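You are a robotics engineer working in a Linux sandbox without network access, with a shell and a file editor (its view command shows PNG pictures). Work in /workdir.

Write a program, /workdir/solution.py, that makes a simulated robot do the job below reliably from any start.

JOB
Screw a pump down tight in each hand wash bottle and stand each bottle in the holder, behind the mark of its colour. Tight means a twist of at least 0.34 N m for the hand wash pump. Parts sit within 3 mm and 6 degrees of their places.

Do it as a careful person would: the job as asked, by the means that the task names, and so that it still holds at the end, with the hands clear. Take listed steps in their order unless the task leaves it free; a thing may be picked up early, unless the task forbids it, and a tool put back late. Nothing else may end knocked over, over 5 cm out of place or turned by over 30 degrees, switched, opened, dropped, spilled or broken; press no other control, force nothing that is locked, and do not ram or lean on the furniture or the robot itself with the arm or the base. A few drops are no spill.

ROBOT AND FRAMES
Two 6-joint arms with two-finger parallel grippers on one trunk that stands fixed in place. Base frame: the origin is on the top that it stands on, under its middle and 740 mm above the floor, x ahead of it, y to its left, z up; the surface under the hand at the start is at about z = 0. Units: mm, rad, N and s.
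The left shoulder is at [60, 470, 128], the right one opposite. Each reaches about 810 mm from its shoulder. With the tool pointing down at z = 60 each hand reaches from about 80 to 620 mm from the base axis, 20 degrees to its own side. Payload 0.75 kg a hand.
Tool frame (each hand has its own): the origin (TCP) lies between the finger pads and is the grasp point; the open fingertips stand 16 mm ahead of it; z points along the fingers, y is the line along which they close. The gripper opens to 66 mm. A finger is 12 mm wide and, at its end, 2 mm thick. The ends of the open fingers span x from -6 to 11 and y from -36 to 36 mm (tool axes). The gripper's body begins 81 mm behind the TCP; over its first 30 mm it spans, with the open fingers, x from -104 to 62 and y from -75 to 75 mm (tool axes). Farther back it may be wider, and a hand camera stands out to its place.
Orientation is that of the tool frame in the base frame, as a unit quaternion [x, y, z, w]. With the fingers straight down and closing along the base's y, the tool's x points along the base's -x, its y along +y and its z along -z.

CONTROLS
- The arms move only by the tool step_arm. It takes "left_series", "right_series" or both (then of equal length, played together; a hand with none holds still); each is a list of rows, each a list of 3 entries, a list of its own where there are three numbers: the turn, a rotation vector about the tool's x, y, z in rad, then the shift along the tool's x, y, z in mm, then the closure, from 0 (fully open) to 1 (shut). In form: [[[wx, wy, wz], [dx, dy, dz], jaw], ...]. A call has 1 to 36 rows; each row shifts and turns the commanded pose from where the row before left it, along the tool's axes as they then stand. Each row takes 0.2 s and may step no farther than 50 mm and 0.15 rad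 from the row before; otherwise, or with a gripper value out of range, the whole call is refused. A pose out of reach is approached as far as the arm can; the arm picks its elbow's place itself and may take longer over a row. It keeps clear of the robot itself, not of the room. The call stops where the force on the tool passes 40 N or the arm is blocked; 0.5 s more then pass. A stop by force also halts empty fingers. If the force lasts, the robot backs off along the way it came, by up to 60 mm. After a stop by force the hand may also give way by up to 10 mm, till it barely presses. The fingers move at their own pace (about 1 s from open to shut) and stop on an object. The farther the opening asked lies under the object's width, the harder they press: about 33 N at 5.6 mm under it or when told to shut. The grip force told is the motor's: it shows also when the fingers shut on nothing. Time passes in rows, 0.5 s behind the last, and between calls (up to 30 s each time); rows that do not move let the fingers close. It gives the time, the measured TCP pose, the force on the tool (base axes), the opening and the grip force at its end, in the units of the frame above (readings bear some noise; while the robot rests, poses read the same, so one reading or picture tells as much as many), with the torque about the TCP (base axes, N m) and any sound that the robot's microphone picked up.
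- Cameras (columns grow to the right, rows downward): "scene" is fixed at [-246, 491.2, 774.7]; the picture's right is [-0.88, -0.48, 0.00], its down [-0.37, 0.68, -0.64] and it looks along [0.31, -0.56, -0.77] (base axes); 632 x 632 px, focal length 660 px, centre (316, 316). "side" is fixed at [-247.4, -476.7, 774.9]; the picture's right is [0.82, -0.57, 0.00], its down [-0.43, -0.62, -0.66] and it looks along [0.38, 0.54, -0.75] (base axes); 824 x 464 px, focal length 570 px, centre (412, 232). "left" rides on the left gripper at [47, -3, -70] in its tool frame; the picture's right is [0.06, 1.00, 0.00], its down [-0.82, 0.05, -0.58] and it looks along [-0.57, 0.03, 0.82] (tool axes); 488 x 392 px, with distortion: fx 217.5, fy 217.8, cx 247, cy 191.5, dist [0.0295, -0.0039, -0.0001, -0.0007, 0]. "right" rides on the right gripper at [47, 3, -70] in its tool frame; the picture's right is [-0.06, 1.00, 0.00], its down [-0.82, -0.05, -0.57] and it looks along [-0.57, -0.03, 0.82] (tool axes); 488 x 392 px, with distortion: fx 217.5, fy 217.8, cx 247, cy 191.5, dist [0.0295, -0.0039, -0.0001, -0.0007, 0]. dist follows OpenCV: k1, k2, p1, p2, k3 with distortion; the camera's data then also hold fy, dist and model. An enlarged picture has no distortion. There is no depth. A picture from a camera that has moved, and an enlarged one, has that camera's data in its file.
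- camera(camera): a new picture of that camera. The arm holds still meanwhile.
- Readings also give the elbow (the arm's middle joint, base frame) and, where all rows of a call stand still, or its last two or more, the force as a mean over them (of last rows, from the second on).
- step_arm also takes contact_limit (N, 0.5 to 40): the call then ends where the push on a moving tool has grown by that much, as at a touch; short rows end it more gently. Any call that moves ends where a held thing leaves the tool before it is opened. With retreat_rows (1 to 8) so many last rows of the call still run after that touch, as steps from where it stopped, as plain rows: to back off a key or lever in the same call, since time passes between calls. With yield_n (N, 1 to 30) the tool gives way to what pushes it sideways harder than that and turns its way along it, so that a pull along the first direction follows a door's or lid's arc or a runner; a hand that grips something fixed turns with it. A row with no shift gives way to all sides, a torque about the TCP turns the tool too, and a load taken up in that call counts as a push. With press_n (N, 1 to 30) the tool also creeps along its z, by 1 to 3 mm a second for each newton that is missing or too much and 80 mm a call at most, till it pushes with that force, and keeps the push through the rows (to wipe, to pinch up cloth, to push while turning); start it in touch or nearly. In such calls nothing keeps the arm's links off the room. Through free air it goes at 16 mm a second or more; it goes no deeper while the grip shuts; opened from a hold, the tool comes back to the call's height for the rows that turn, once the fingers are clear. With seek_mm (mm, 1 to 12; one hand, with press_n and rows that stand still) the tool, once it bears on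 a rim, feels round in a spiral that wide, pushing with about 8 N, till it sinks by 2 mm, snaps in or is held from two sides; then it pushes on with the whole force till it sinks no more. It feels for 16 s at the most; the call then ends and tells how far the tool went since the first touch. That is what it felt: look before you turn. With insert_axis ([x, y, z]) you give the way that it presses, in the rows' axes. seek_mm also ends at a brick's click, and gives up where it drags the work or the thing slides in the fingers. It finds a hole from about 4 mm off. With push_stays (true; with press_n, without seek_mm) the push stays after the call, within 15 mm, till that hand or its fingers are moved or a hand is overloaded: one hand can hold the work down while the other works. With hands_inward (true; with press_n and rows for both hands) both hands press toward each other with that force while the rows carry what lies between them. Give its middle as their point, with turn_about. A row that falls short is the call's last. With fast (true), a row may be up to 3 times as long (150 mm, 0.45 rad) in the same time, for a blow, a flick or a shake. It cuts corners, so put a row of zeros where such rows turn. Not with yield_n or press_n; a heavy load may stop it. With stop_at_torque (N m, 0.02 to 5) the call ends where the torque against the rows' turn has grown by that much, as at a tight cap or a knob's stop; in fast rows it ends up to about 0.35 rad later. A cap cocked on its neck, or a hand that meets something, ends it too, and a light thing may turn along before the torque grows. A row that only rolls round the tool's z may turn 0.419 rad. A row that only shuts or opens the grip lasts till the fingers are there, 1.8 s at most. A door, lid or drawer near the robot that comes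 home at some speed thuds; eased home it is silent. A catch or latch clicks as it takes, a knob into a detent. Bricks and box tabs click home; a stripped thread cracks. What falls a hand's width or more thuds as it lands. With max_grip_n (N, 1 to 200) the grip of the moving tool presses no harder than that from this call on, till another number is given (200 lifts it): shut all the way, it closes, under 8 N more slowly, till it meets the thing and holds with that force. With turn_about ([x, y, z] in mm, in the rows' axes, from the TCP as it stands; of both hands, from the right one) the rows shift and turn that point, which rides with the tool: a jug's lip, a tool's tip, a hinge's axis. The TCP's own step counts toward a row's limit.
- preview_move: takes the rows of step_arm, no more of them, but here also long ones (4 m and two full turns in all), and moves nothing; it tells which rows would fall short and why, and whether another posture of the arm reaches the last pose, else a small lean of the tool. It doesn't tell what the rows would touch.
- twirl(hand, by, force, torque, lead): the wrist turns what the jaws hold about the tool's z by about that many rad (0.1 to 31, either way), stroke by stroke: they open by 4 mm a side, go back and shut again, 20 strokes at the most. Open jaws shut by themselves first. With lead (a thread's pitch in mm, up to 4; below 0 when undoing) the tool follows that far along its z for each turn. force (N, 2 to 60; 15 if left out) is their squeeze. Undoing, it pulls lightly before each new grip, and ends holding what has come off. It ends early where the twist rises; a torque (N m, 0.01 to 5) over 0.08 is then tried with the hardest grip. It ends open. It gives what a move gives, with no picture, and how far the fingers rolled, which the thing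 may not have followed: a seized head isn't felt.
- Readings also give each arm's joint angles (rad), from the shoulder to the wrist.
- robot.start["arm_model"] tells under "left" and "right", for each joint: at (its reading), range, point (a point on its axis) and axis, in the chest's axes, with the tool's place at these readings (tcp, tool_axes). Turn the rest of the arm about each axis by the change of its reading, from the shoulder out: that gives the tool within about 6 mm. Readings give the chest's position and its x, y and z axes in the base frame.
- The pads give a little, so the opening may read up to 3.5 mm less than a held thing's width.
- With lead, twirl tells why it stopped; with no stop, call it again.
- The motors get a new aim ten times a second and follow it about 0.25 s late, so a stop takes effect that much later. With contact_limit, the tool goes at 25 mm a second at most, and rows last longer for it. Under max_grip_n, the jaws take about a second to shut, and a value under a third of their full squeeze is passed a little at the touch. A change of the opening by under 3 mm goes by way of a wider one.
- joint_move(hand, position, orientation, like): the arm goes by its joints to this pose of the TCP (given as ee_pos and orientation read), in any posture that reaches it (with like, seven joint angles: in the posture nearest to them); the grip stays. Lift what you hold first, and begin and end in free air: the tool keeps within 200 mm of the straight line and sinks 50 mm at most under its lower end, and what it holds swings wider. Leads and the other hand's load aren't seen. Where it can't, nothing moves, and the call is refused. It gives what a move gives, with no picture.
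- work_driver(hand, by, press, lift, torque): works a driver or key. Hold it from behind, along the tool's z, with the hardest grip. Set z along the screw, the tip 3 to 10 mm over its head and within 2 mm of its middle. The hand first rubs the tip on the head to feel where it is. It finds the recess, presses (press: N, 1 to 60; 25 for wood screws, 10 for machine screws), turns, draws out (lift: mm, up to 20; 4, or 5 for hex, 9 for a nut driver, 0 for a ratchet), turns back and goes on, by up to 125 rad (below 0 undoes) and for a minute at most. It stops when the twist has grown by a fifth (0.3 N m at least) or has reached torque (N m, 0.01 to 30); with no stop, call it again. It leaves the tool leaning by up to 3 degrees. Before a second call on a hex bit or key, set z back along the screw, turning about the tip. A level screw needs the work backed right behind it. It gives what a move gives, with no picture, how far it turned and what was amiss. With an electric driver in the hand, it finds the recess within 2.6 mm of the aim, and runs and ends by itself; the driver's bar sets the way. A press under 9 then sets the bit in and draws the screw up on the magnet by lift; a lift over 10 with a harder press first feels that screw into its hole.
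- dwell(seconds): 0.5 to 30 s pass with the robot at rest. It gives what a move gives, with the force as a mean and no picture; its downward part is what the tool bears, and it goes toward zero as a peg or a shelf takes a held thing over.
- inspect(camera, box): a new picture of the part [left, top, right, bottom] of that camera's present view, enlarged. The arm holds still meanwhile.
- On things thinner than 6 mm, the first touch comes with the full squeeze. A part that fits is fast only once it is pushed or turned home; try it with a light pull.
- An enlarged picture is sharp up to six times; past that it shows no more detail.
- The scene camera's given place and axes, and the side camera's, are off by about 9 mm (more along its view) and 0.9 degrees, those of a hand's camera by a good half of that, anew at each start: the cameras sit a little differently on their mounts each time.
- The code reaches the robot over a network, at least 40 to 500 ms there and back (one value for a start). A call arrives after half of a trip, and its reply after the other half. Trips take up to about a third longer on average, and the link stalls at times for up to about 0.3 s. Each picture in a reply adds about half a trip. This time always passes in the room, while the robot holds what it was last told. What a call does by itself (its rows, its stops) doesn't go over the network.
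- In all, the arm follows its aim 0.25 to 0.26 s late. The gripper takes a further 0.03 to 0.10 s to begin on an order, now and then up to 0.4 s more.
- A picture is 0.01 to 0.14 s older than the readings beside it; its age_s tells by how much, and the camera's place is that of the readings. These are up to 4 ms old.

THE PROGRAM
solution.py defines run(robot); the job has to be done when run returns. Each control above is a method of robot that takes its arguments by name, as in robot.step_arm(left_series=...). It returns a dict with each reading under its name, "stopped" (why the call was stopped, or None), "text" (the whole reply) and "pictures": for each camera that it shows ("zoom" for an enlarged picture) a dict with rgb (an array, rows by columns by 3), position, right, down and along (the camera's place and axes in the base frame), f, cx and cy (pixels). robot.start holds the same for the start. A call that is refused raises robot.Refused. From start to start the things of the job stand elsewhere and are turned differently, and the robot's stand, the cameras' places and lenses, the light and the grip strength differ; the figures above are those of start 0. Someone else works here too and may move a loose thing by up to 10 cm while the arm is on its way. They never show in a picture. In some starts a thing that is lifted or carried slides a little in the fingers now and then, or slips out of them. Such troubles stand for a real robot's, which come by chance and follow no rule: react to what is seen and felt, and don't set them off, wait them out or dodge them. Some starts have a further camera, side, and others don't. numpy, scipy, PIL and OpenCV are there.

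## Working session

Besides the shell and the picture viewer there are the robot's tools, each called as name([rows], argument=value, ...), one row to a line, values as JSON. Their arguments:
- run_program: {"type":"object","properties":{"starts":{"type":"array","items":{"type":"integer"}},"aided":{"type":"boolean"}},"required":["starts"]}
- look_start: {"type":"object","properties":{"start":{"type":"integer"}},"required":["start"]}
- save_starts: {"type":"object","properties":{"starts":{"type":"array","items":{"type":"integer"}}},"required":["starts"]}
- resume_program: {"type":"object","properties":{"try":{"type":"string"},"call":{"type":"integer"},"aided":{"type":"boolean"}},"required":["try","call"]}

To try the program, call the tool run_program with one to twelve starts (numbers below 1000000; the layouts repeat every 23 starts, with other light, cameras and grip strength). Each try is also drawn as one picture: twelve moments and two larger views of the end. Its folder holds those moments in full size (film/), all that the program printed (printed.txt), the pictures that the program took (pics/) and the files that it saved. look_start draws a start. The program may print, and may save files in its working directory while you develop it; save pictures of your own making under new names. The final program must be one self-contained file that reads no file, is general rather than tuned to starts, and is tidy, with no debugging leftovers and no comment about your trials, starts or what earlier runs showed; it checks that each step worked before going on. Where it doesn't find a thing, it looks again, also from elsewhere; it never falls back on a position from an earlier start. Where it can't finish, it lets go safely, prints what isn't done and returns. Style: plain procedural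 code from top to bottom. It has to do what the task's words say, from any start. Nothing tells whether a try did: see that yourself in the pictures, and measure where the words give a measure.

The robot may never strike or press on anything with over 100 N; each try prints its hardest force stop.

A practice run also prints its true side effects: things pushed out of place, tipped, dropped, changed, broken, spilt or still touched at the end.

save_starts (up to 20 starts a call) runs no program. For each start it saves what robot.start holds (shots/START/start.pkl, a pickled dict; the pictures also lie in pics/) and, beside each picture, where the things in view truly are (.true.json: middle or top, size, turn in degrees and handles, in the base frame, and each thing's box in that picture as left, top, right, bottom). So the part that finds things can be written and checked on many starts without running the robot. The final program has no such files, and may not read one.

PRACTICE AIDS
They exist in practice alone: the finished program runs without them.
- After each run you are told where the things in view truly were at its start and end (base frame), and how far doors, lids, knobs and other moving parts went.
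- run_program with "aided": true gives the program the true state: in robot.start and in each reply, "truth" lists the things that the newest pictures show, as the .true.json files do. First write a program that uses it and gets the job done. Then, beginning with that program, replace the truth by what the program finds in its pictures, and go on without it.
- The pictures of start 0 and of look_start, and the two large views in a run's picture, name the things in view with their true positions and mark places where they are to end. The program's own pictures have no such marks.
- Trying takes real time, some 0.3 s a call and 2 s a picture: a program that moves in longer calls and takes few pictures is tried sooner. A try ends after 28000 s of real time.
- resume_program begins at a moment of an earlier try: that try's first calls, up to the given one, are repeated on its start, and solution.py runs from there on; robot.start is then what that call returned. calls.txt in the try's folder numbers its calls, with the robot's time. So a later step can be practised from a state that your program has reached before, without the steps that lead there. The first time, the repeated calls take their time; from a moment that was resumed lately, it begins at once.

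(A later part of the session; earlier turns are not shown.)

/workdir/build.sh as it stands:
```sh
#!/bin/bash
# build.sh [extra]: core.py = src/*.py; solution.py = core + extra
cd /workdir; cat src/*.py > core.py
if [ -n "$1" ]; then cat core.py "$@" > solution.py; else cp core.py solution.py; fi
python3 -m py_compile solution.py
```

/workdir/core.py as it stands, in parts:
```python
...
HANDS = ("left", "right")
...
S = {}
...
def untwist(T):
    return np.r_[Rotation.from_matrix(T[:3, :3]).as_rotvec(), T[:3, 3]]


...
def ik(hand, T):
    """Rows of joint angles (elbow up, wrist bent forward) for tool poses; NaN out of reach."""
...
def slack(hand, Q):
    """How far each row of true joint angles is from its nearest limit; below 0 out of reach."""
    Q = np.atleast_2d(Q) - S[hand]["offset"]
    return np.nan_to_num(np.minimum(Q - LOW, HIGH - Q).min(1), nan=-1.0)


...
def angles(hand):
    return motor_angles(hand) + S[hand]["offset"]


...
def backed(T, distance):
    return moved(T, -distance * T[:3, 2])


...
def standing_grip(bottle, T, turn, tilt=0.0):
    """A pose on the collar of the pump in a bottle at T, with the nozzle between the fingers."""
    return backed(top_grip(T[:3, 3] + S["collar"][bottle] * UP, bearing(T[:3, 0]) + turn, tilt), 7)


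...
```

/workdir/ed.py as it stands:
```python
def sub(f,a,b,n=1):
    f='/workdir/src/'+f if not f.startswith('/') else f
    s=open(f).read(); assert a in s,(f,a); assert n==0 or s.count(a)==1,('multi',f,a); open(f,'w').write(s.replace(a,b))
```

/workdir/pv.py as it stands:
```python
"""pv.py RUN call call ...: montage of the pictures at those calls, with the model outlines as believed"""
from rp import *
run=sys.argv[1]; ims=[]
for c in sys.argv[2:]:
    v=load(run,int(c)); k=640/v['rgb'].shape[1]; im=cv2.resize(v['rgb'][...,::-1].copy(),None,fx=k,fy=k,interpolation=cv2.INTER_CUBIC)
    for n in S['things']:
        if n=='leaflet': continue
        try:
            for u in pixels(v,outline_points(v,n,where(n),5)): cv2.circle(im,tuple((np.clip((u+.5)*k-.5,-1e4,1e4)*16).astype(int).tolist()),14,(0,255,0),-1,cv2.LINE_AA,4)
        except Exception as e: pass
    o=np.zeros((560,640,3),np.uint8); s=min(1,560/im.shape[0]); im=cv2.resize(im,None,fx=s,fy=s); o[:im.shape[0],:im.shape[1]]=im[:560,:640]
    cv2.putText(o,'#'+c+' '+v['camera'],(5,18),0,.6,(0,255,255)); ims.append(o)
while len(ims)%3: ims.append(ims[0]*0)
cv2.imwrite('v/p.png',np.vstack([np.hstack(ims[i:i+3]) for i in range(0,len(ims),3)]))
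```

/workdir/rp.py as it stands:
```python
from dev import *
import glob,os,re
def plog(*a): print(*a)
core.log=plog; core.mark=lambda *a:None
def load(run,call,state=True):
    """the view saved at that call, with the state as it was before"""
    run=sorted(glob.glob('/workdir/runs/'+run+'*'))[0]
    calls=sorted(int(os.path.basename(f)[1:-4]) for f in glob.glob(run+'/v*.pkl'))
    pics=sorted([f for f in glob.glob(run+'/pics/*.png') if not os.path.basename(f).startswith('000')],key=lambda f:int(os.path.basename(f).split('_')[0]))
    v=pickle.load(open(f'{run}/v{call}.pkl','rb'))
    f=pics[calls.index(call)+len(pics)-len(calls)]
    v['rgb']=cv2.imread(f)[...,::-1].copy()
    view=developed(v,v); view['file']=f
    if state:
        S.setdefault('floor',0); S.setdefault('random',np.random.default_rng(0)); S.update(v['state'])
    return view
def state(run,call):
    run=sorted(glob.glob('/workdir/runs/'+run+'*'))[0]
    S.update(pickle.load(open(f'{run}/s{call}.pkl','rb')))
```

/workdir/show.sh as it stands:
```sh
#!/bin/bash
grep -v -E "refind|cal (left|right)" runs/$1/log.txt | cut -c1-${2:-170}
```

```bash
cd /workdir && ./show.sh 025_start18 200 | grep -v " roll " | head -90
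```

```text
 162.2 #62 MARK surveyed cpu 35 {'leaflet': [463.5, -31.3, 0.4], 'holder': [159.0, 8.8, 0.1], 'blue bottle': [97.8, -151.7, -0.0], 'purple bottle': [191.2, 184.5, 0.0], 'first pump': [188.3, -209.3, 1
 162.2 #62 STATION blue bottle first pump right [ 295. -120.    0.] -1.55
 162.2 #62 SHIFT blue bottle right [ 295. -120.    0.] 8.00 True [  0.    -3.14  -0.     0.     0.   114.96]
 190.7 #68 sight right blue bottle ([ 101.7  -148.73    0.03] [3.93 3.01 0.06] 0.96 113)
 195.0 #71 sight right blue bottle ([ 101.96 -148.48   -0.16] [ 0.25  0.24 -0.19] 0.96 112)
 198.9 #73 at grip [ 0.   -0.   -0.    0.02 -0.15 -0.81]
 201.0 #75 gripped [-0.    0.    0.   -0.02 -0.1   0.19] F [-0.12  1.82  4.82] M [-0.11 -0.04  0.01] w 24.60 20.60
 202.8 #77 in hand blue bottle [-0.11 -0.17  0.09 -0.13 -0.18  0.13] [ 101.28 -147.35    9.46] 0.93 88 F [-0.4 -0.6 -3. ] M [ 0.05  0.01 -0.02] w 24.60 20.00
 207.3 #79 in hand blue bottle [-0.03 -0.02  0.11  0.01 -0.07  0.01] [ 292.81 -119.06    9.95] 0.92 88 F [-3.4 -3.2 -2.9] M [ 0.01 -0.04 -0.02] w 24.60 20.30
 212.2 #82 down [0.02 0.08 0.38] F [0.6 0.4 5.9] M [-0.12 -0.06  0.02] w 24.60 20.00
 217.2 #86 sight right blue bottle ([ 294.33 -119.92    0.04] [-0.69  0.    0.04] 0.94 114)
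 234.6 #92 sight left blue bottle ([ 293.57 -120.46    0.14] [-0.76 -0.54  0.1 ] 0.92 132)
 237.0 #94 sight left blue bottle ([ 293.36 -119.95    1.11] [-0.21  0.51  0.97] 0.64 129)
 242.1 #97 at grip [-0.    0.    0.    0.58  0.1   0.69]
 244.6 #99 gripped [ 0.    0.    0.    1.04 -0.25  0.19] F [ 1.2  -2.69 -0.06] M [-0.07 -0.03 -0.02] w 54.90 20.10
 244.6 #99 MARK steadied blue bottle cpu 45 {'leaflet': [463.5, -31.3, 0.4], 'holder': [159.0, 8.8, 0.1], 'blue bottle': [293.6, -120.5, 0.1], 'purple bottle': [191.2, 184.5, 0.0], 'first pump': [188.
 254.7 #104 sight right first pump ([ 193.73 -207.13   15.57] [ 5.43  2.18 -0.35] 1.00 136)
 257.4 #106 sight right first pump ([ 194.48 -206.93   15.59] [0.75 0.2  0.02] 1.00 122)
 260.6 #107 at grip [-0.    0.   -0.    0.18 -0.01  0.68]
 262.7 #109 gripped [-0.    0.   -0.   -0.38 -0.29  1.24] F [-1.3   0.73  2.98] M [ 0.01 -0.04 -0.02] w 30.10 19.90
 266.0 #111 in hand first pump [ 0.38  0.07 -0.5  -0.04 -0.35  0.61] [ 178.07 -215.12   44.8 ] 0.98 86 F [-0.1 -1.4 -2.8] M [ 0.06  0.03 -0.01] w 30.10 19.60
 273.3 #113 in hand first pump [-0.02 -0.32  0.38 -0.11 -0.02  0.36] [ 295.05 -119.79  229.73] 0.93 89 F [-2.6 -0.9 -0.6] M [-0.05  0.05  0.03] w 30.10 19.90
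 273.3 #114 neck [0.24 2.02 0.38] 0.92 124
 278.5 #117 in hand first pump [ 1.63  8.82 -1.39 -1.62  0.62  3.36] [ 296.97 -116.07  194.53] 0.99 67 F [-0.3  0.5  1.4] M [-0.08  0.03  0.04] w 30.00 20.40
 281.8 #119 in hand first pump [ 0.3   0.06  0.11 -0.13  0.09  0.25] [ 296.55 -116.67  229.98] 0.95 67 F [-0.5  0.1 -2.2] M [ 0.05 -0.02 -0.03] w 29.70 20.20
 286.3 #121 in hand first pump [-0.33  0.1  -0.32  0.17  0.09 -0.32] [ 296.3  -121.66  231.59] 0.98 67 F [ 0.2 -0.7 -2. ] M [0.03 0.02 0.06] w 29.70 20.10
 286.3 #122 neck [-0.61  0.66 -0.3 ] 0.70 81
 292.6 #126 in hand first pump [ 0.11 -1.68  0.33  0.53  0.22  1.33] [ 296.74 -115.34  208.13] 0.97 70 F [ 1.1  0.1 10.4] M [-0.11  0.16 -0.05] w 29.90 20.10
 295.2 #128 in hand first pump [-0.03 -0.11 -0.07 -0.04  0.08  0.22] [ 296.24 -115.64  229.36] 0.93 70 F [ 0.5  0.9 -2.4] M [ 0.04 -0.05 -0.04] w 29.90 19.80
 297.0 #130 in hand first pump [-0.18 -0.13  0.01 -0.08  0.07  0.13] [ 295.13 -119.18  230.04] 0.93 71 F [3.9 3.3 1. ] M [ 0.   -0.02 -0.07] w 29.90 19.90
 297.0 #131 neck [ 0.03  1.1  -0.33] 0.66 100
 302.0 #134 in hand first pump [ 0.8  -0.52 -0.2   0.08 -0.05 -0.13] [ 295.28 -119.36  199.05] 0.96 68 F [0.5 0.2 1.6] M [-0.01  0.04  0.06] w 29.90 20.20
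 305.8 #136 in hand first pump [0.01 0.59 0.85 2.63 0.04 2.14] [ 294.27 -116.06  151.28] 0.81 72 F [ 0.6 -0.3  1.9] M [-0.08  0.    0.03] w 29.90 19.70
 316.2 #143 in hand first pump [ -0.97 -39.57   1.83   7.51  -0.99  -7.1 ] [ 295.96 -124.08  126.82] 0.96 109 F [ 0.4 -3.5  9.4] M [-0.05 -0.01 -0.06] w 30.00 19.60
 322.8 #145 in hand first pump [-0.2  -0.64 -0.14  0.2  -0.04 -0.43] [ 293.35 -122.11  229.93] 0.96 157 F [-0.1  0.  -2. ] M [ 0.07 -0.07 -0.03] w 30.00 19.70
 335.9 #147 Trouble: the first pump does not go into the blue bottle @ work>fit_pump>insert
 335.9 #147 MARK trouble cpu 51 {'leaflet': [463.5, -31.3, 0.4], 'holder': [159.0, 8.8, 0.1], 'blue bottle': [293.8, -118.4, 0.0], 'purple bottle': [191.2, 184.5, 0.0], 'first pump': [194.5, -206.9, 1
 350.6 #152 down [0.43 0.75 0.31] F [0.9 0.7 6.4] M [-0.26  0.03  0.01] w 28.80 19.70
 355.5 #156 sight right first pump ([ 193.38 -206.19   16.39] [-1.53 -0.02  0.59] 1.00 192)
 375.5 #164 MARK let go cpu 52 {'leaflet': [463.5, -31.3, 0.4], 'holder': [159.0, 8.8, 0.1], 'blue bottle': [293.8, -118.4, 0.0], 'purple bottle': [191.2, 184.5, 0.0], 'first pump': [193.4, -206.2, 16
 375.5 #166 MARK surveyed cpu 54 {'leaflet': [469.7, -37.1, 0.5], 'holder': [157.3, 8.6, 0.1], 'blue bottle': [290.5, -121.5, -0.1], 'purple bottle': [189.9, 184.2, 0.0], 'first pump': [188.9, -206.8,
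 375.5 #166 SHIFT second pump left [310.  345.   15.8] 8.00 True [  1.04   1.06  -1.2   -0.54   8.71 -73.73]
 394.9 #174 sight left second pump ([120.87 355.45  15.84] [ 0.48  0.17 -0.  ] 0.97 119)
 398.3 #177 sight left second pump ([120.92 355.55  15.94] [0.04 0.09 0.1 ] 0.94 109)
 404.5 #181 at grip [-0.    0.    0.    0.34  0.12 -0.52]
 406.8 #183 gripped [-0.    0.01 -0.    1.6  -0.39 -1.26] F [ 0.05  0.96 -0.03] M [-0.08  0.03  0.02] w 3.50 19.60
 408.5 #185 in hand second pump [ 1.21 -1.38 -0.95  0.85 -2.19  2.26] [123.13 355.2   22.9 ] 0.93 33 F [ 0.   0.1 -4. ] M [-0.17 -0.1   0.02] w 3.50 20.20
 413.8 #187 in hand second pump [-0.53 -0.31  0.34  0.59 -0.12  1.06] [309.7  343.75  22.33] 0.84 32 F [-3.8  0.6 -0.5] M [ 0.03 -0.01 -0.01] w 3.50 20.00
 417.7 #189 down [ 1.23  1.09 -1.41] F [1.3 0.2 2.7] M [-0.1   0.08  0.05] w 3.50 20.80
 423.3 #193 sight left second pump ([310.92 345.52  15.75] [-0.3  -0.57 -0.05] 0.92 168)
 423.3 #193 STATION purple bottle second pump left [190. 240.   0.] 1.99
 429.2 #194 SHIFT purple bottle left [190. 240.   0.] 8.00 True [  2.49   1.91   0.     0.     0.   115.01]
 433.9 #199 sight left purple bottle ([190.89 183.79   0.35] [ 0.98 -0.41  0.34] 0.97 119)
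 438.7 #201 sight left purple bottle ([191.01 184.28   0.33] [ 0.13  0.49 -0.01] 0.97 111)
 445.8 #206 at grip [-0.    0.   -0.    0.94  1.3  -0.19]
 448.0 #208 gripped [-0.01  0.   -0.    0.1   1.33 -0.28] F [-0.23  0.72  2.18] M [-0.01 -0.15  0.04] w 24.50 20.20
 449.7 #210 in hand purple bottle [-0.29 -0.32 -0.88 -0.33  0.87 -0.55] [191.08 183.74   9.34] 0.95 88 F [-0.3 -0.7 -5.1] M [-0.01 -0.06  0.04] w 24.50 19.50
 452.3 #212 in hand purple bottle [ 0.11  0.08 -0.68 -0.11  0.14  0.11] [190.26 240.03   8.77] 0.93 88 F [ 1.3 -3.7 -1.7] M [-0.04  0.01  0.04] w 24.50 20.00
 456.1 #214 down [0.35 0.66 0.76] F [-0.4  0.  10.4] M [ 0.13  0.09 -0.04] w 24.50 19.40
 461.2 #218 sight left purple bottle ([190.54 241.1    0.35] [0.19 0.44 0.35] 0.95 118)
 477.4 #228 sight right purple bottle ([191.49 240.71   0.58] [ 0.95 -0.39  0.23] 0.88 127)
 480.0 #230 sight right purple bottle ([190.61 241.63   0.62] [-0.88  0.92  0.04] 0.91 119)
 486.6 #234 at grip [ 0.   -0.    0.    0.18 -0.31  0.54]
 489.1 #236 gripped [-0.    0.   -0.   -0.17 -0.22  0.78] F [-2.03 -4.58  2.4 ] M [0.02 0.   0.09] w 55.10 19.70
 489.1 #236 MARK steadied purple bottle cpu 69 {'leaflet': [469.7, -37.1, 0.5], 'holder': [157.3, 8.6, 0.1], 'blue bottle': [290.5, -121.5, -0.1], 'purple bottle': [190.6, 241.6, 0.6], 'first pump': [
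 498.5 #242 sight left second pump ([312.39 345.91  16.23] [1.47 0.39 0.48] 1.00 142)
 500.9 #244 sight left second pump ([312.12 345.98  16.53] [-0.27  0.07  0.3 ] 1.00 129)
 503.7 #245 at grip [-0.    0.    0.   -0.27  0.91  0.05]
 505.8 #247 gripped [0.   0.01 0.01 0.   1.25 1.02] F [-0.72  0.12  1.71] M [-0.04 -0.08 -0.06] w 30.00 20.30
 508.6 #249 in hand second pump [ 0.91  0.24 -0.52  0.16  1.15  0.25] [299.45 336.35  47.07] 0.98 91 F [ 0.   1.5 -3.6] M [-0.04 -0.03 -0.03] w 30.00 20.00
 515.8 #251 in hand second pump [ 1.15  8.15 -0.38 -1.37  1.03  3.7 ] [185.94 242.38 226.97] 0.97 66 F [ 1.8 -0.1  0.3] M [ 0.05 -0.07  0.02] w 30.00 19.50
 515.8 #252 neck [0.34 0.48 0.17] 0.83 130
 525.0 #258 in hand second pump [ 0.26 -0.36 -0.76  1.23  0.15  0.58] [186.84 238.71 208.15] 0.98 71 F [-2.2  0.8 11.8] M [ 0.12  0.28 -0.03] w 30.00 20.00
 527.6 #260 in hand second pump [-0.36 -0.67  0.21 -0.42  0.23  0.71] [184.03 239.1  230.  ] 0.97 70 F [-0.8 -1.1 -1.4] M [-0.06 -0.07  0.04] w 30.00 20.00
 529.6 #262 in hand second pump [-0.01 -0.04  0.06 -0.17  0.07  0.35] [187.05 243.14 228.86] 0.93 71 F [-1.9 -1.  -1.6] M [-0.05 -0.05  0.04] w 30.00 20.30
 529.6 #263 neck [-1.16 -0.03 -0.14] 0.56 86
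 534.4 #266 in hand second pump [ 1.91 -1.14  0.55 -0.18 -0.15  0.23] [188.31 243.35 197.3 ] 0.95 71 F [0.7 0.1 1.6] M [ 0.06  0.03 -0.03] w 30.00 19.60
 538.1 #268 in hand second pump [ 0.8  -6.66 -0.26  0.38  1.25  5.45] [188.75 239.02 146.7 ] 0.93 75 F [0.4 0.9 2.3] M [ 0.15 -0.01 -0.06] w 30.10 20.00
 548.6 #273 in hand second pump [ 0.03  1.03 -0.93  0.66  0.17  1.39] [192.71 240.27 119.72] 0.72 75 F [3.3 4.7 5.2] M [ 0.06  0.03 -0.03] w 30.10 19.70
 548.6 #273 circle 1.50
 553.1 #275 in hand second pump [-0.1  -1.38  0.16 -0.91  0.6   3.31] [190.26 239.65 116.31] 0.80 74 F [ 1.9 -0.8 -1.9] M [ 0.03 -0.03  0.06] w 30.10 20.10
 565.6 #281 sight left purple bottle ([189.86 241.51  -0.17] [-0.76  1.78 -0.17] 0.40 129)
 565.6 #281 collar [192.55 244.24 123.15] [0.05 0.16 0.99] 0.51 84
 565.6 #281 Trouble: the pump does not sit in the purple bottle as it should @ work>fit_pump>screw>take_collar>sight_collar
 565.6 #281 MARK trouble cpu 72 {'leaflet': [469.7, -37.1, 0.5], 'holder': [157.3, 8.6, 0.1], 'blue bottle': [290.5, -121.5, -0.1], 'purple bottle': [190.6, 239.7, 0.0], 'first pump': [188.9, -206.8, 
 581.9 #287 MARK let go cpu 73 {'leaflet': [469.7, -37.1, 0.5], 'holder': [157.3, 8.6, 0.1], 'blue bottle': [290.5, -121.5, -0.1], 'purple bottle': [190.6, 239.7, 0.0], 'first pump': [188.9, -206.8, 1
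 581.9 #289 MARK surveyed cpu 75 {'leaflet': [470.8, -36.5, 0.9], 'holder': [158.3, 8.5, 0.1], 'blue bottle': [291.6, -121.2, 0.0], 'purple bottle': [190.1, 241.6, -0.0], 'first pump': [190.1, -206.6,
 581.9 #289 STATION blue bottle first pump right [ 291.55 -121.21    0.  ] -1.44
 602.4 #297 sight left blue bottle ([ 293.93 -119.93    1.36] [2.37 1.29 1.36] 0.94 133)
 604.8 #299 sight left blue bottle ([ 294.02 -119.92    1.32] [ 0.09  0.01 -0.04] 0.72 130)
```

```bash
cd /workdir && ./show.sh 025_start15 220 | grep -v " roll " | tail -60; echo; ./show.sh 025_start13 200 | grep -v " roll " | awk '/#39[0-9]|#4[0-3][0-9]/'
```

```text
 760.6 #392 gripped [-0.    0.    0.    0.16  0.27  0.6 ] F [ 0.79 -0.49  3.62] M [-0.14  0.03  0.03] w 29.80 33.30
 763.7 #394 in hand purple bottle [-0.31  0.37  0.03  0.65 -0.1   0.33] [112.09 264.05  41.51] 0.83 116 F [-1.  -0.7 -4.8] M [ 0.02 -0.09 -0.04] w 29.80 34.00
 774.7 #397 in hand purple bottle [ 0.16 -0.03  0.14  0.   -0.11 -0.6 ] [187.06  19.4   43.48] 0.77 118 F [-2.3  4.4 -3.8] M [ 0.   -0.06 -0.08] w 29.80 33.30
 774.7 #401 in hand purple bottle [ 0.07 -0.   -0.04 -0.02 -0.   -0.07] [187.21  19.41  43.55] 0.79 118 F [-2.3  4.4 -3.8] M [ 0.   -0.06 -0.08] w 29.80 33.30
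 783.7 #406 over [-1.05  2.5  23.56] F [-2.2  4.9 -3.4] M [ 0.03 -0.06  0.02] w 29.80 33.10
 786.1 #407 into [ 1.23 -0.14 15.76] F [-1.2 -0.8  1.4] M [-0.04  0.04  0.01] w 29.80 33.10
 786.1 #408 in hand purple bottle [ 0.55  0.1  -0.15 -0.23 -0.13 -0.32] [190.11  17.6   23.06] 0.71 115 F [-1.2 -0.8  1.4] M [-0.04  0.04  0.01] w 29.80 33.10
 790.4 #410 down [ 1.63 -1.4   2.59] F [0.5 0.3 7.7] M [ 0.04 -0.12 -0.05] w 29.80 33.10
 795.3 #414 sight left purple bottle ([188.3   17.94   7.62] [-1.05  1.51  0.62] 0.74 186)
 795.3 #414 MARK stood purple bottle cpu 81 {'leaflet': [425.9, 23.9, 0.8], 'holder': [188.5, 65.7, 0.0], 'blue bottle': [230.9, -254.7, -0.0], 'purple bottle': [188.3, 17.9, 7.6]}
 795.3 #414 SHIFT blue bottle right [200.83 111.93   7.  ] 41.00 True [ -3.11  -0.     0.47   2.07   0.   114.78]
 809.5 #418 sight right blue bottle ([ 232.33 -253.86    0.36] [1.41 0.83 0.36] 0.94 172)
 816.2 #420 sight right blue bottle ([ 231.99 -253.85    0.13] [-0.34  0.01 -0.22] 0.78 177)
 816.2 #420 Trouble: a pose is out of the right arm's reach @ work>shift>pick>take>grasp>slide
 816.2 #420 MARK trouble cpu 86 {'leaflet': [425.9, 23.9, 0.8], 'holder': [188.5, 65.7, 0.0], 'blue bottle': [232.0, -253.9, 0.1], 'purple bottle': [188.3, 17.9, 7.6]}
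 826.8 #424 MARK let go cpu 86 {'leaflet': [425.9, 23.9, 0.8], 'holder': [188.5, 65.7, 0.0], 'blue bottle': [232.0, -253.9, 0.1], 'purple bottle': [188.3, 17.9, 7.6]}
 826.8 #426 MARK surveyed cpu 90 {'leaflet': [425.4, 24.5, 0.8], 'holder': [188.1, 65.5, 0.2], 'blue bottle': [230.6, -254.7, -0.0], 'purple bottle': [185.4, 18.3, 7.0]}
 826.8 #426 SHIFT blue bottle right [200.42 111.7    7.  ] 41.00 True [ -3.11   0.     0.47   2.07   0.   114.78]
 837.2 #429 sight right blue bottle ([ 232.47 -253.95    0.34] [1.85 0.75 0.34] 0.93 173)
 843.8 #431 sight right blue bottle ([ 231.91 -254.15    0.16] [-0.56 -0.2  -0.18] 0.80 177)
 843.8 #431 Trouble: a pose is out of the right arm's reach @ work>shift>pick>take>grasp>slide
 843.8 #431 MARK trouble cpu 95 {'leaflet': [425.4, 24.5, 0.8], 'holder': [188.1, 65.5, 0.2], 'blue bottle': [231.9, -254.1, 0.2], 'purple bottle': [185.4, 18.3, 7.0]}
 854.3 #435 MARK let go cpu 95 {'leaflet': [425.4, 24.5, 0.8], 'holder': [188.1, 65.5, 0.2], 'blue bottle': [231.9, -254.1, 0.2], 'purple bottle': [185.4, 18.3, 7.0]}
 854.3 #437 MARK surveyed cpu 99 {'leaflet': [424.6, 24.1, 0.8], 'holder': [187.3, 65.4, 0.2], 'blue bottle': [230.7, -254.7, -0.0], 'purple bottle': [184.8, 18.8, 7.0]}
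 854.3 #437 SHIFT blue bottle right [199.8  111.61   7.  ] 41.00 True [ -3.11  -0.     0.47   2.07   0.   114.78]
 864.7 #440 sight right blue bottle ([ 232.46 -254.11    0.26] [1.72 0.57 0.27] 0.93 173)
 871.2 #442 sight right blue bottle ([ 231.98 -254.06    0.07] [-0.48  0.05 -0.19] 0.77 177)
 871.2 #442 Trouble: a pose is out of the right arm's reach @ work>shift>pick>take>grasp>slide
 871.2 #442 MARK trouble cpu 104 {'leaflet': [424.6, 24.1, 0.8], 'holder': [187.3, 65.4, 0.2], 'blue bottle': [232.0, -254.1, 0.1], 'purple bottle': [184.8, 18.8, 7.0]}
 881.8 #446 MARK let go cpu 104 {'leaflet': [424.6, 24.1, 0.8], 'holder': [187.3, 65.4, 0.2], 'blue bottle': [232.0, -254.1, 0.1], 'purple bottle': [184.8, 18.8, 7.0]}
 881.8 #448 MARK surveyed cpu 109 {'leaflet': [424.5, 24.0, 0.8], 'holder': [187.2, 65.4, 0.2], 'blue bottle': [230.6, -254.8, -0.0], 'purple bottle': [184.5, 18.2, 7.0]}
 881.8 #448 SHIFT blue bottle right [199.69 111.56   7.  ] 41.00 True [  3.11   0.    -0.47   2.07   0.   114.76]
 893.0 #451 sight right blue bottle ([ 232.72 -253.93    0.25] [2.11 0.83 0.27] 0.94 172)
 900.4 #454 sight right blue bottle ([ 231.71 -254.36   -0.05] [-1.01 -0.43 -0.3 ] 0.77 177)
 900.4 #454 Trouble: a pose is out of the right arm's reach @ work>shift>pick>take>grasp>slide
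 900.4 #454 MARK trouble cpu 113 {'leaflet': [424.5, 24.0, 0.8], 'holder': [187.2, 65.4, 0.2], 'blue bottle': [231.7, -254.4, -0.1], 'purple bottle': [184.5, 18.2, 7.0]}
 911.8 #459 MARK let go cpu 114 {'leaflet': [424.5, 24.0, 0.8], 'holder': [187.2, 65.4, 0.2], 'blue bottle': [231.7, -254.4, -0.1], 'purple bottle': [184.5, 18.2, 7.0]}
 911.8 #461 MARK surveyed cpu 117 {'leaflet': [424.4, 24.1, 0.8], 'holder': [187.1, 65.4, 0.1], 'blue bottle': [231.5, -253.3, 0.0], 'purple bottle': [184.5, 18.3, 7.0]}
 911.8 #461 SHIFT blue bottle right [199.65 111.64   7.  ] 41.00 True [ -3.11  -0.     0.47   2.07   0.   114.8 ]
 923.3 #465 sight right blue bottle ([ 231.82 -254.88   -0.37] [ 0.34 -1.54 -0.38] 0.94 173)
 929.8 #467 sight right blue bottle ([ 231.97 -254.16    0.01] [0.14 0.72 0.38] 0.78 177)
 929.8 #467 Trouble: a pose is out of the right arm's reach @ work>shift>pick>take>grasp>slide
 929.8 #467 MARK trouble cpu 122 {'leaflet': [424.4, 24.1, 0.8], 'holder': [187.1, 65.4, 0.1], 'blue bottle': [232.0, -254.2, 0.0], 'purple bottle': [184.5, 18.3, 7.0]}
 941.4 #472 MARK let go cpu 122 {'leaflet': [424.4, 24.1, 0.8], 'holder': [187.1, 65.4, 0.1], 'blue bottle': [232.0, -254.2, 0.0], 'purple bottle': [184.5, 18.3, 7.0]}
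 941.4 #474 MARK surveyed cpu 127 {'leaflet': [425.4, 23.4, 0.9], 'holder': [187.9, 65.0, 0.2], 'blue bottle': [232.1, -253.4, 0.0], 'purple bottle': [185.3, 17.9, 7.0]}
 941.4 #474 SHIFT blue bottle right [200.4 111.2   7. ] 41.00 True [  3.06  -0.    -0.7    3.04   0.   114.42]
 957.8 #478 sight right blue bottle ([ 232.21 -253.76   -0.04] [ 0.12 -0.38 -0.05] 0.78 208)
 969.9 #481 sight right blue bottle ([ 231.57 -253.77   -0.07] [-0.64 -0.01 -0.04] 0.97 208)
 982.0 #484 sight right blue bottle ([ 232.27 -254.      0.05] [ 0.7  -0.23  0.13] 0.81 201)
 982.0 #484 Trouble: a pose is out of the right arm's reach @ work>shift>pick>take>slide
 982.0 #484 MARK trouble cpu 133 {'leaflet': [425.4, 23.4, 0.9], 'holder': [187.9, 65.0, 0.2], 'blue bottle': [232.3, -254.0, 0.1], 'purple bottle': [185.3, 17.9, 7.0]}
 988.3 #485 MARK let go cpu 133 {'leaflet': [425.4, 23.4, 0.9], 'holder': [187.9, 65.0, 0.2], 'blue bottle': [232.3, -254.0, 0.1], 'purple bottle': [185.3, 17.9, 7.0]}
 988.3 #487 MARK surveyed cpu 137 {'leaflet': [425.5, 23.7, 0.8], 'holder': [188.1, 65.2, 0.2], 'blue bottle': [231.5, -253.7, 0.0], 'purple bottle': [185.2, 18.3, 7.0]}
 988.3 #487 SHIFT blue bottle right [200.53 111.37   7.  ] 41.00 True [  3.11   0.    -0.47   2.07   0.   114.81]
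1000.0 #491 sight right blue bottle ([ 232.67 -253.59    0.09] [1.19 0.07 0.07] 0.94 173)
1007.0 #493 sight right blue bottle ([ 231.78 -254.09    0.13] [-0.88 -0.51  0.04] 0.77 177)
1007.0 #493 Trouble: a pose is out of the right arm's reach @ work>shift>pick>take>grasp>slide
1007.0 #493 MARK trouble cpu 143 {'leaflet': [425.5, 23.7, 0.8], 'holder': [188.1, 65.2, 0.2], 'blue bottle': [231.8, -254.1, 0.1], 'purple bottle': [185.2, 18.3, 7.0]}
1017.6 #497 MARK let go cpu 143 {'leaflet': [425.5, 23.7, 0.8], 'holder': [188.1, 65.2, 0.2], 'blue bottle': [231.8, -254.1, 0.1], 'purple bottle': [185.2, 18.3, 7.0]}
1017.6 #497 MARK end cpu 143 {'leaflet': [425.5, 23.7, 0.8], 'holder': [188.1, 65.2, 0.2], 'blue bottle': [231.8, -254.1, 0.1], 'purple bottle': [185.2, 18.3, 7.0]}

 748.8 #390 in hand blue bottle [ 5.89  0.25 19.7  -0.37 -0.1  -0.01] [ 218.75 -167.49   41.01] 0.91 147 F [-0.2 -1.2 -3.8] M [0.11 0.02 0.01] w 30.40 27.10
 760.3 #395 in hand blue bottle [0.01 0.13 0.11 0.05 0.06 0.11] [198.77 113.71  38.97] 0.91 148 F [-1.8 -2.4 -2.3] M [-0.02  0.04  0.04] w 30.40 27.50
 760.3 #400 in hand blue bottle [ 0.01 -0.    0.03  0.01 -0.01 -0.01] [198.78 113.71  38.97] 0.92 148 F [-1.8 -2.4 -2.3] M [-0.02  0.04  0.04] w 30.40 27.50
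 768.7 #404 over [ 0.21 -0.01 24.75] F [ 0.  -1.  -3.5] M [0.01 0.07 0.06] w 30.40 26.70
 771.8 #405 into [ 1.24  1.77 16.54] F [-0.7 -0.1 -2.8] M [ 0.04  0.   -0.03] w 30.40 26.70
 771.8 #406 in hand blue bottle [-0.01 -0.06 -0.03  0.06  0.01 -0.09] [200.9  115.92  23.6 ] 0.95 148 F [-0.7 -0.1 -2.8] M [ 0.04  0.   -0.03] w 30.40 26.70
 777.5 #411    STOP stopped in row 2 (right hand): the force on the tool passed its limit at 40 N (the readings are from after the stop); the commanded pose is now the measured one
 777.5 #411    TEXT ['stopped in row 2 (right hand): the force on the tool passed its limit at 40 N (the readings are from after the stop); the commanded pose is now the measured one']
 780.4 #412 down [ 0.36 -0.44 -0.28] F [2.8 5.  6.2] M [-0.32  0.01  0.  ] w 30.30 27.10
 785.3 #416 sight right blue bottle ([201.4  111.76   7.74] [ 1.34 -1.94  0.74] 0.87 158)
 785.3 #416 MARK stood blue bottle cpu 78 {'holder': [202.5, 66.4, 0.0], 'leaflet': [467.0, 126.5, 1.7], 'blue bottle': [201.4, 111.8, 7.7], 'purple bottle': [74.9, 254.8, 0.0]}
 785.3 #416 SHIFT purple bottle left [216.9   20.71   7.  ] 41.00 True [ -0.    -2.99  -0.     1.05  -0.   114.23]
 797.6 #425 sight left purple bottle ([ 73.5  253.56   0.05] [-1.39 -1.23  0.05] 0.96 193)
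 804.6 #427 sight left purple bottle ([ 74.13 254.17  -0.18] [ 0.63  0.6  -0.23] 0.91 174)
 807.7 #428 at grip [-0.    0.    0.01 -0.29 -0.3   0.47]
 809.9 #430 gripped [-0.    0.    0.01  0.15  0.19  0.93] F [-0.23 -1.13  5.29] M [ 0.05  0.09 -0.01] w 30.00 27.30
 813.0 #432 in hand purple bottle [ 0.27  0.47  0.01  0.23 -0.4   0.18] [ 73.83 254.92  41.64] 0.88 139 F [ 0.4 -1.  -4.1] M [-0.07  0.03  0.02] w 30.00 26.90
 822.8 #436 in hand purple bottle [-0.49  0.18 -0.22 -0.03  0.13  0.02] [218.77  21.54  42.49] 0.86 139 F [-2.4  4.4 -3. ] M [-0.09  0.    0.01] w 30.00 27.00
 822.8 #439 in hand purple bottle [-0.    0.02  0.04  0.    0.01  0.  ] [218.77  21.58  42.49] 0.86 139 F [-2.4  4.4 -3. ] M [-0.09  0.    0.01] w 30.00 27.00
```

```bash
cd /workdir && ./build.sh x_dev.py && cat > a.py <<'E'
from rp import *
state('025_start15',420)
for h in HANDS: S[h].setdefault('barred',[])
T=S['things']['blue bottle']; print(untwist(T), S['collar'])
print('now',angles('right'),S['right']['offset'])
for turn in (0,np.pi):
  for tilt in np.arange(-0.45,0.46,0.15):
    g=standing_grip('blue bottle',T,turn,tilt)
    Q=ik('right',np.array([g,backed(g,35),backed(g,70)]))
    print('%.2f %.2f'%(turn,tilt),Q[0]-S['right']['offset'],Q[2]-S['right']['offset'],slack('right',Q))
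E
OPENBLAS_NUM_THREADS=1 python3 a.py; ./show.sh 025_start15 220 | grep -E "SHIFT|STATION|TIGHT|MARK"| cut -c1-200 | head -20; python3 pv.py 025_start13 388 390 395 400 406 416
```

```text
[  -0.      0.      0.82  231.99 -253.85    0.13] {'blue bottle': np.float64(108.09878912883018), 'purple bottle': np.float64(107.11266762727999)}
now [ 0.77 -0.03  1.92  0.15  1.52 -2.63] [-0.    0.    0.   -0.01  0.04 -0.03]
0.00 -0.45 [ 0.95 -0.48  2.48 -0.08  0.65 -2.93] [ 0.97 -0.67  2.38 -0.07  0.94 -2.93] [0.05 0.04 0.05]
0.00 -0.30 [ 0.93 -0.39  2.38 -0.03  0.81 -2.98] [ 0.94 -0.53  2.25 -0.03  1.08 -2.98] [-0. -0. -0.]
0.00 -0.15 [ 0.92 -0.29  2.27 -0.01  0.97 -3.01] [ 0.92 -0.4   2.12 -0.01  1.23 -3.01] [-0.03 -0.03 -0.03]
0.00 -0.00 [ 0.91 -0.19  2.17  0.01  1.12 -3.03] [ 0.91 -0.26  1.99  0.01  1.37 -3.03] [-0.05 -0.05 -0.05]
0.00 0.15 [ 0.9  -0.09  2.07  0.02  1.27 -3.04] [ 0.9  -0.12  1.86  0.02  1.51 -3.04] [-0.06 -0.06 -0.06]
0.00 0.30 [ 0.89  0.01  1.97  0.03  1.41 -3.05] [ 0.89  0.01  1.74  0.03  1.65 -3.05] [-0.07 -0.07 -0.07]
0.00 0.45 [ 0.89  0.11  1.88  0.04  1.55 -3.05] [ 0.88  0.15  1.62  0.04  1.78 -3.05] [-0.07 -0.07 -0.07]
3.14 -0.45 [0.89 0.11 1.88 0.04 1.55 0.09] [0.88 0.15 1.62 0.04 1.78 0.09] [0.6  0.48 0.37]
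3.14 -0.30 [0.89 0.01 1.97 0.03 1.41 0.09] [0.89 0.01 1.74 0.03 1.65 0.09] [0.74 0.62 0.5 ]
3.14 -0.15 [ 0.9  -0.09  2.07  0.02  1.27  0.1 ] [ 0.9  -0.12  1.86  0.02  1.51  0.1 ] [0.88 0.76 0.64]
3.14 -0.00 [ 0.91 -0.19  2.17  0.01  1.12  0.11] [ 0.91 -0.26  1.99  0.01  1.37  0.11] [0.83 0.9  0.78]
3.14 0.15 [ 0.92 -0.29  2.27 -0.01  0.97  0.13] [ 0.92 -0.4   2.12 -0.01  1.23  0.13] [0.72 0.8  0.88]
3.14 0.30 [ 0.93 -0.39  2.38 -0.03  0.81  0.16] [ 0.94 -0.53  2.25 -0.03  1.08  0.16] [0.56 0.68 0.75]
3.14 0.45 [ 0.95 -0.48  2.48 -0.08  0.65  0.21] [ 0.97 -0.67  2.38 -0.07  0.94  0.21] [0.4  0.55 0.62]
 171.1 #60 MARK surveyed cpu 32 {'leaflet': [425.5, 23.3, -0.3], 'holder': [188.0, 65.6, 0.0], 'blue bottle': [-3.6, -120.3, -0.1], 'purple bottle': [16.9, 196.6, -0.0], 'first pump': [124.4, -157.8, 
 171.1 #60 STATION blue bottle first pump right [ 235. -255.    0.] -1.57
 171.1 #60 SHIFT blue bottle right [ 235. -255.    0.] 8.00 True [  1.2  -2.9  -0.    0.    0.  114.9]
 253.5 #97 MARK steadied blue bottle cpu 44 {'leaflet': [425.5, 23.3, -0.3], 'holder': [188.0, 65.6, 0.0], 'blue bottle': [234.9, -255.0, 1.4], 'purple bottle': [16.9, 196.6, -0.0], 'first pump': [124
 418.7 #193 TIGHT blue bottle 0.52 0.41 108.10
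 436.5 #199 MARK fitted blue bottle cpu 54 {'leaflet': [425.5, 23.3, -0.3], 'holder': [188.0, 65.6, 0.0], 'blue bottle': [231.7, -254.2, 0.0], 'purple bottle': [16.9, 196.6, -0.0], 'second pump': [42.
 436.5 #199 STATION purple bottle second pump left [115. 255.   0.] 1.62
 436.5 #199 SHIFT purple bottle left [115. 255.   0.] 8.00 True [ -1.81  -2.36  -0.18   0.     0.   114.98]
 507.4 #245 MARK steadied purple bottle cpu 61 {'leaflet': [425.5, 23.3, -0.3], 'holder': [188.0, 65.6, 0.0], 'blue bottle': [231.7, -254.2, 0.0], 'purple bottle': [111.6, 264.8, -0.8], 'second pump':
 698.0 #359 TIGHT purple bottle 0.52 0.42 107.11
 717.5 #366 MARK fitted purple bottle cpu 70 {'leaflet': [425.5, 23.3, -0.3], 'holder': [188.0, 65.6, 0.0], 'blue bottle': [231.7, -254.2, 0.0], 'purple bottle': [112.3, 262.9, 0.0]}
 717.5 #366 SHIFT blue bottle right [200.36 111.85   7.  ] 41.00 True [ -3.11   0.     0.47   2.07   0.   114.79]
 732.8 #375 MARK trouble cpu 74 {'leaflet': [425.5, 23.3, -0.3], 'holder': [188.0, 65.6, 0.0], 'blue bottle': [231.8, -254.0, -0.0], 'purple bottle': [112.3, 262.9, 0.0]}
 743.2 #379 MARK let go cpu 74 {'leaflet': [425.5, 23.3, -0.3], 'holder': [188.0, 65.6, 0.0], 'blue bottle': [231.8, -254.0, -0.0], 'purple bottle': [112.3, 262.9, 0.0]}
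 743.2 #381 MARK surveyed cpu 76 {'leaflet': [425.9, 23.9, 0.8], 'holder': [188.5, 65.7, 0.0], 'blue bottle': [230.9, -254.7, -0.0], 'purple bottle': [111.7, 263.5, 0.0]}
 743.2 #381 SHIFT purple bottle left [187.72  17.83   7.  ] 41.00 True [ -3.13   0.    -0.24  -1.05   0.   114.08]
 795.3 #414 MARK stood purple bottle cpu 81 {'leaflet': [425.9, 23.9, 0.8], 'holder': [188.5, 65.7, 0.0], 'blue bottle': [230.9, -254.7, -0.0], 'purple bottle': [188.3, 17.9, 7.6]}
 795.3 #414 SHIFT blue bottle right [200.83 111.93   7.  ] 41.00 True [ -3.11  -0.     0.47   2.07   0.   114.78]
 816.2 #420 MARK trouble cpu 86 {'leaflet': [425.9, 23.9, 0.8], 'holder': [188.5, 65.7, 0.0], 'blue bottle': [232.0, -253.9, 0.1], 'purple bottle': [188.3, 17.9, 7.6]}
 826.8 #424 MARK let go cpu 86 {'leaflet': [425.9, 23.9, 0.8], 'holder': [188.5, 65.7, 0.0], 'blue bottle': [232.0, -253.9, 0.1], 'purple bottle': [188.3, 17.9, 7.6]}Traceback (most recent call last):
  File "/workdir/pv.py", line 5, in <module>
    v=load(run,int(c)); k=640/v['rgb'].shape[1]; im=cv2.resize(v['rgb'][...,::-1].copy(),None,fx=k,fy=k,interpolation=cv2.INTER_CUBIC)
  File "/workdir/rp.py", line 10, in load
    v=pickle.load(open(f'{run}/v{call}.pkl','rb'))
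                  ~~~~^^^^^^^^^^^^^^^^^^^^^^^^^^^
FileNotFoundError: [Errno 2] No such file or directory: '/workdir/runs/025_start13/v388.pkl'
```

```bash
cd /workdir && ./show.sh 025_start13 200 | grep -v " roll " | awk '/#3[6-9][0-9] /'; ls runs/025_start13/v3[6-9]*.pkl runs/025_start13/v4[01]*.pkl | xargs -n1 basename | tr '\n' ' '; python3 -c "
import pickle
s=pickle.load(open('/workdir/shots/0/start.pkl','rb'))
print(s['arm_model']['left'])"
```

```text
 699.6 #360 gripped [ 0.   -0.   -0.   -1.05  0.5  -0.04] F [0.23 1.48 0.75] M [0.   0.01 0.11] w 30.30 26.80
 710.3 #369 sight left purple bottle ([ 74.55 254.92   0.07] [0.33 0.4  0.07] 0.92 164)
 710.3 #369 collar [ 74.89 254.79 107.3 ] [-0.  0.  1.] 0.99 81
 710.3 #369 TIGHT purple bottle 0.53 0.40 107.30
 727.6 #375 MARK fitted purple bottle cpu 75 {'holder': [202.5, 66.4, 0.0], 'leaflet': [467.0, 126.5, 1.7], 'blue bottle': [218.3, -166.4, 0.0], 'purple bottle': [74.9, 254.8, 0.0]}
 727.6 #375 SHIFT blue bottle right [199.7  114.14   7.  ] 41.00 True [  3.11   0.    -0.47   2.07   0.   114.29]
 735.4 #383 sight right blue bottle ([ 218.23 -166.8    -0.21] [-0.03 -0.42 -0.21] 0.80 157)
 740.8 #385 sight right blue bottle ([ 218.2  -166.65    0.37] [-0.04  0.15  0.58] 0.63 171)
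 743.7 #386 at grip [-0.    0.   -0.01 -0.54 -0.17  0.36]
 745.7 #388 gripped [-0.    0.   -0.01 -1.04 -0.35  0.73] F [2.8  1.68 7.8 ] M [-0.08  0.    0.04] w 30.40 27.10
 748.8 #390 in hand blue bottle [ 5.89  0.25 19.7  -0.37 -0.1  -0.01] [ 218.75 -167.49   41.01] 0.91 147 F [-0.2 -1.2 -3.8] M [0.11 0.02 0.01] w 30.40 27.10
 760.3 #395 in hand blue bottle [0.01 0.13 0.11 0.05 0.06 0.11] [198.77 113.71  38.97] 0.91 148 F [-1.8 -2.4 -2.3] M [-0.02  0.04  0.04] w 30.40 27.50
v36.pkl v369.pkl v38.pkl v380.pkl v381.pkl v382.pkl v383.pkl v385.pkl v390.pkl v395.pkl v396.pkl v397.pkl v398.pkl v399.pkl v40.pkl v400.pkl v406.pkl v416.pkl {'at': [0.94544, 0.54158, 0.0, 0.72536, 0.00122, 1.8977, 0.93986], 'range': [[-3.05433, 3.05433], [-1.81514, 1.22173], [0.0, 0.0], [0.03491, 3.10669], [-3.05433, 3.05433], [-1.8326, 2.19911], [-3.05433, 3.05433]], 'point': [[60.0, 470.0, -48.0], [60.0, 470.0, 0.0], [60.0, 470.0, 0.0], [180.4, 303.2, 226.4], [292.1, 148.5, 286.2], [347.9, 71.1, 316.2], [346.4, 73.0, 211.4]], 'axis': [[0.0, 0.0, -1.0], [0.8108, 0.5853, 0.0], [0.0, 0.0, 0.0], [0.8108, 0.5853, 0.0], [-0.5585, 0.7737, -0.2992], [0.811, 0.585, -0.0012], [0.0145, -0.018, 0.9997]], 'slides': [False, False, False, False, False, False, False], 'tcp': [345.1, 74.7, 116.5], 'tool_axes': [[-0.9999, 0.0052, 0.0138], [0.0054, 0.9998, 0.0179], [-0.0137, 0.018, -0.9997]]}
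```

```bash
cd /workdir && sed -i "s/^def load(run,call,state=True):/def load(run,call,state=True):/" rp.py && python3 - <<'E'
from ed import sub
sub('/workdir/rp.py',"S.update(v['state'])","S.update(v['state']); [S[h].setdefault('barred',[]) for h in HANDS]")
E
python3 pv.py 025_start13 383 385 390 395 406 416
```

```text
(no output)
```

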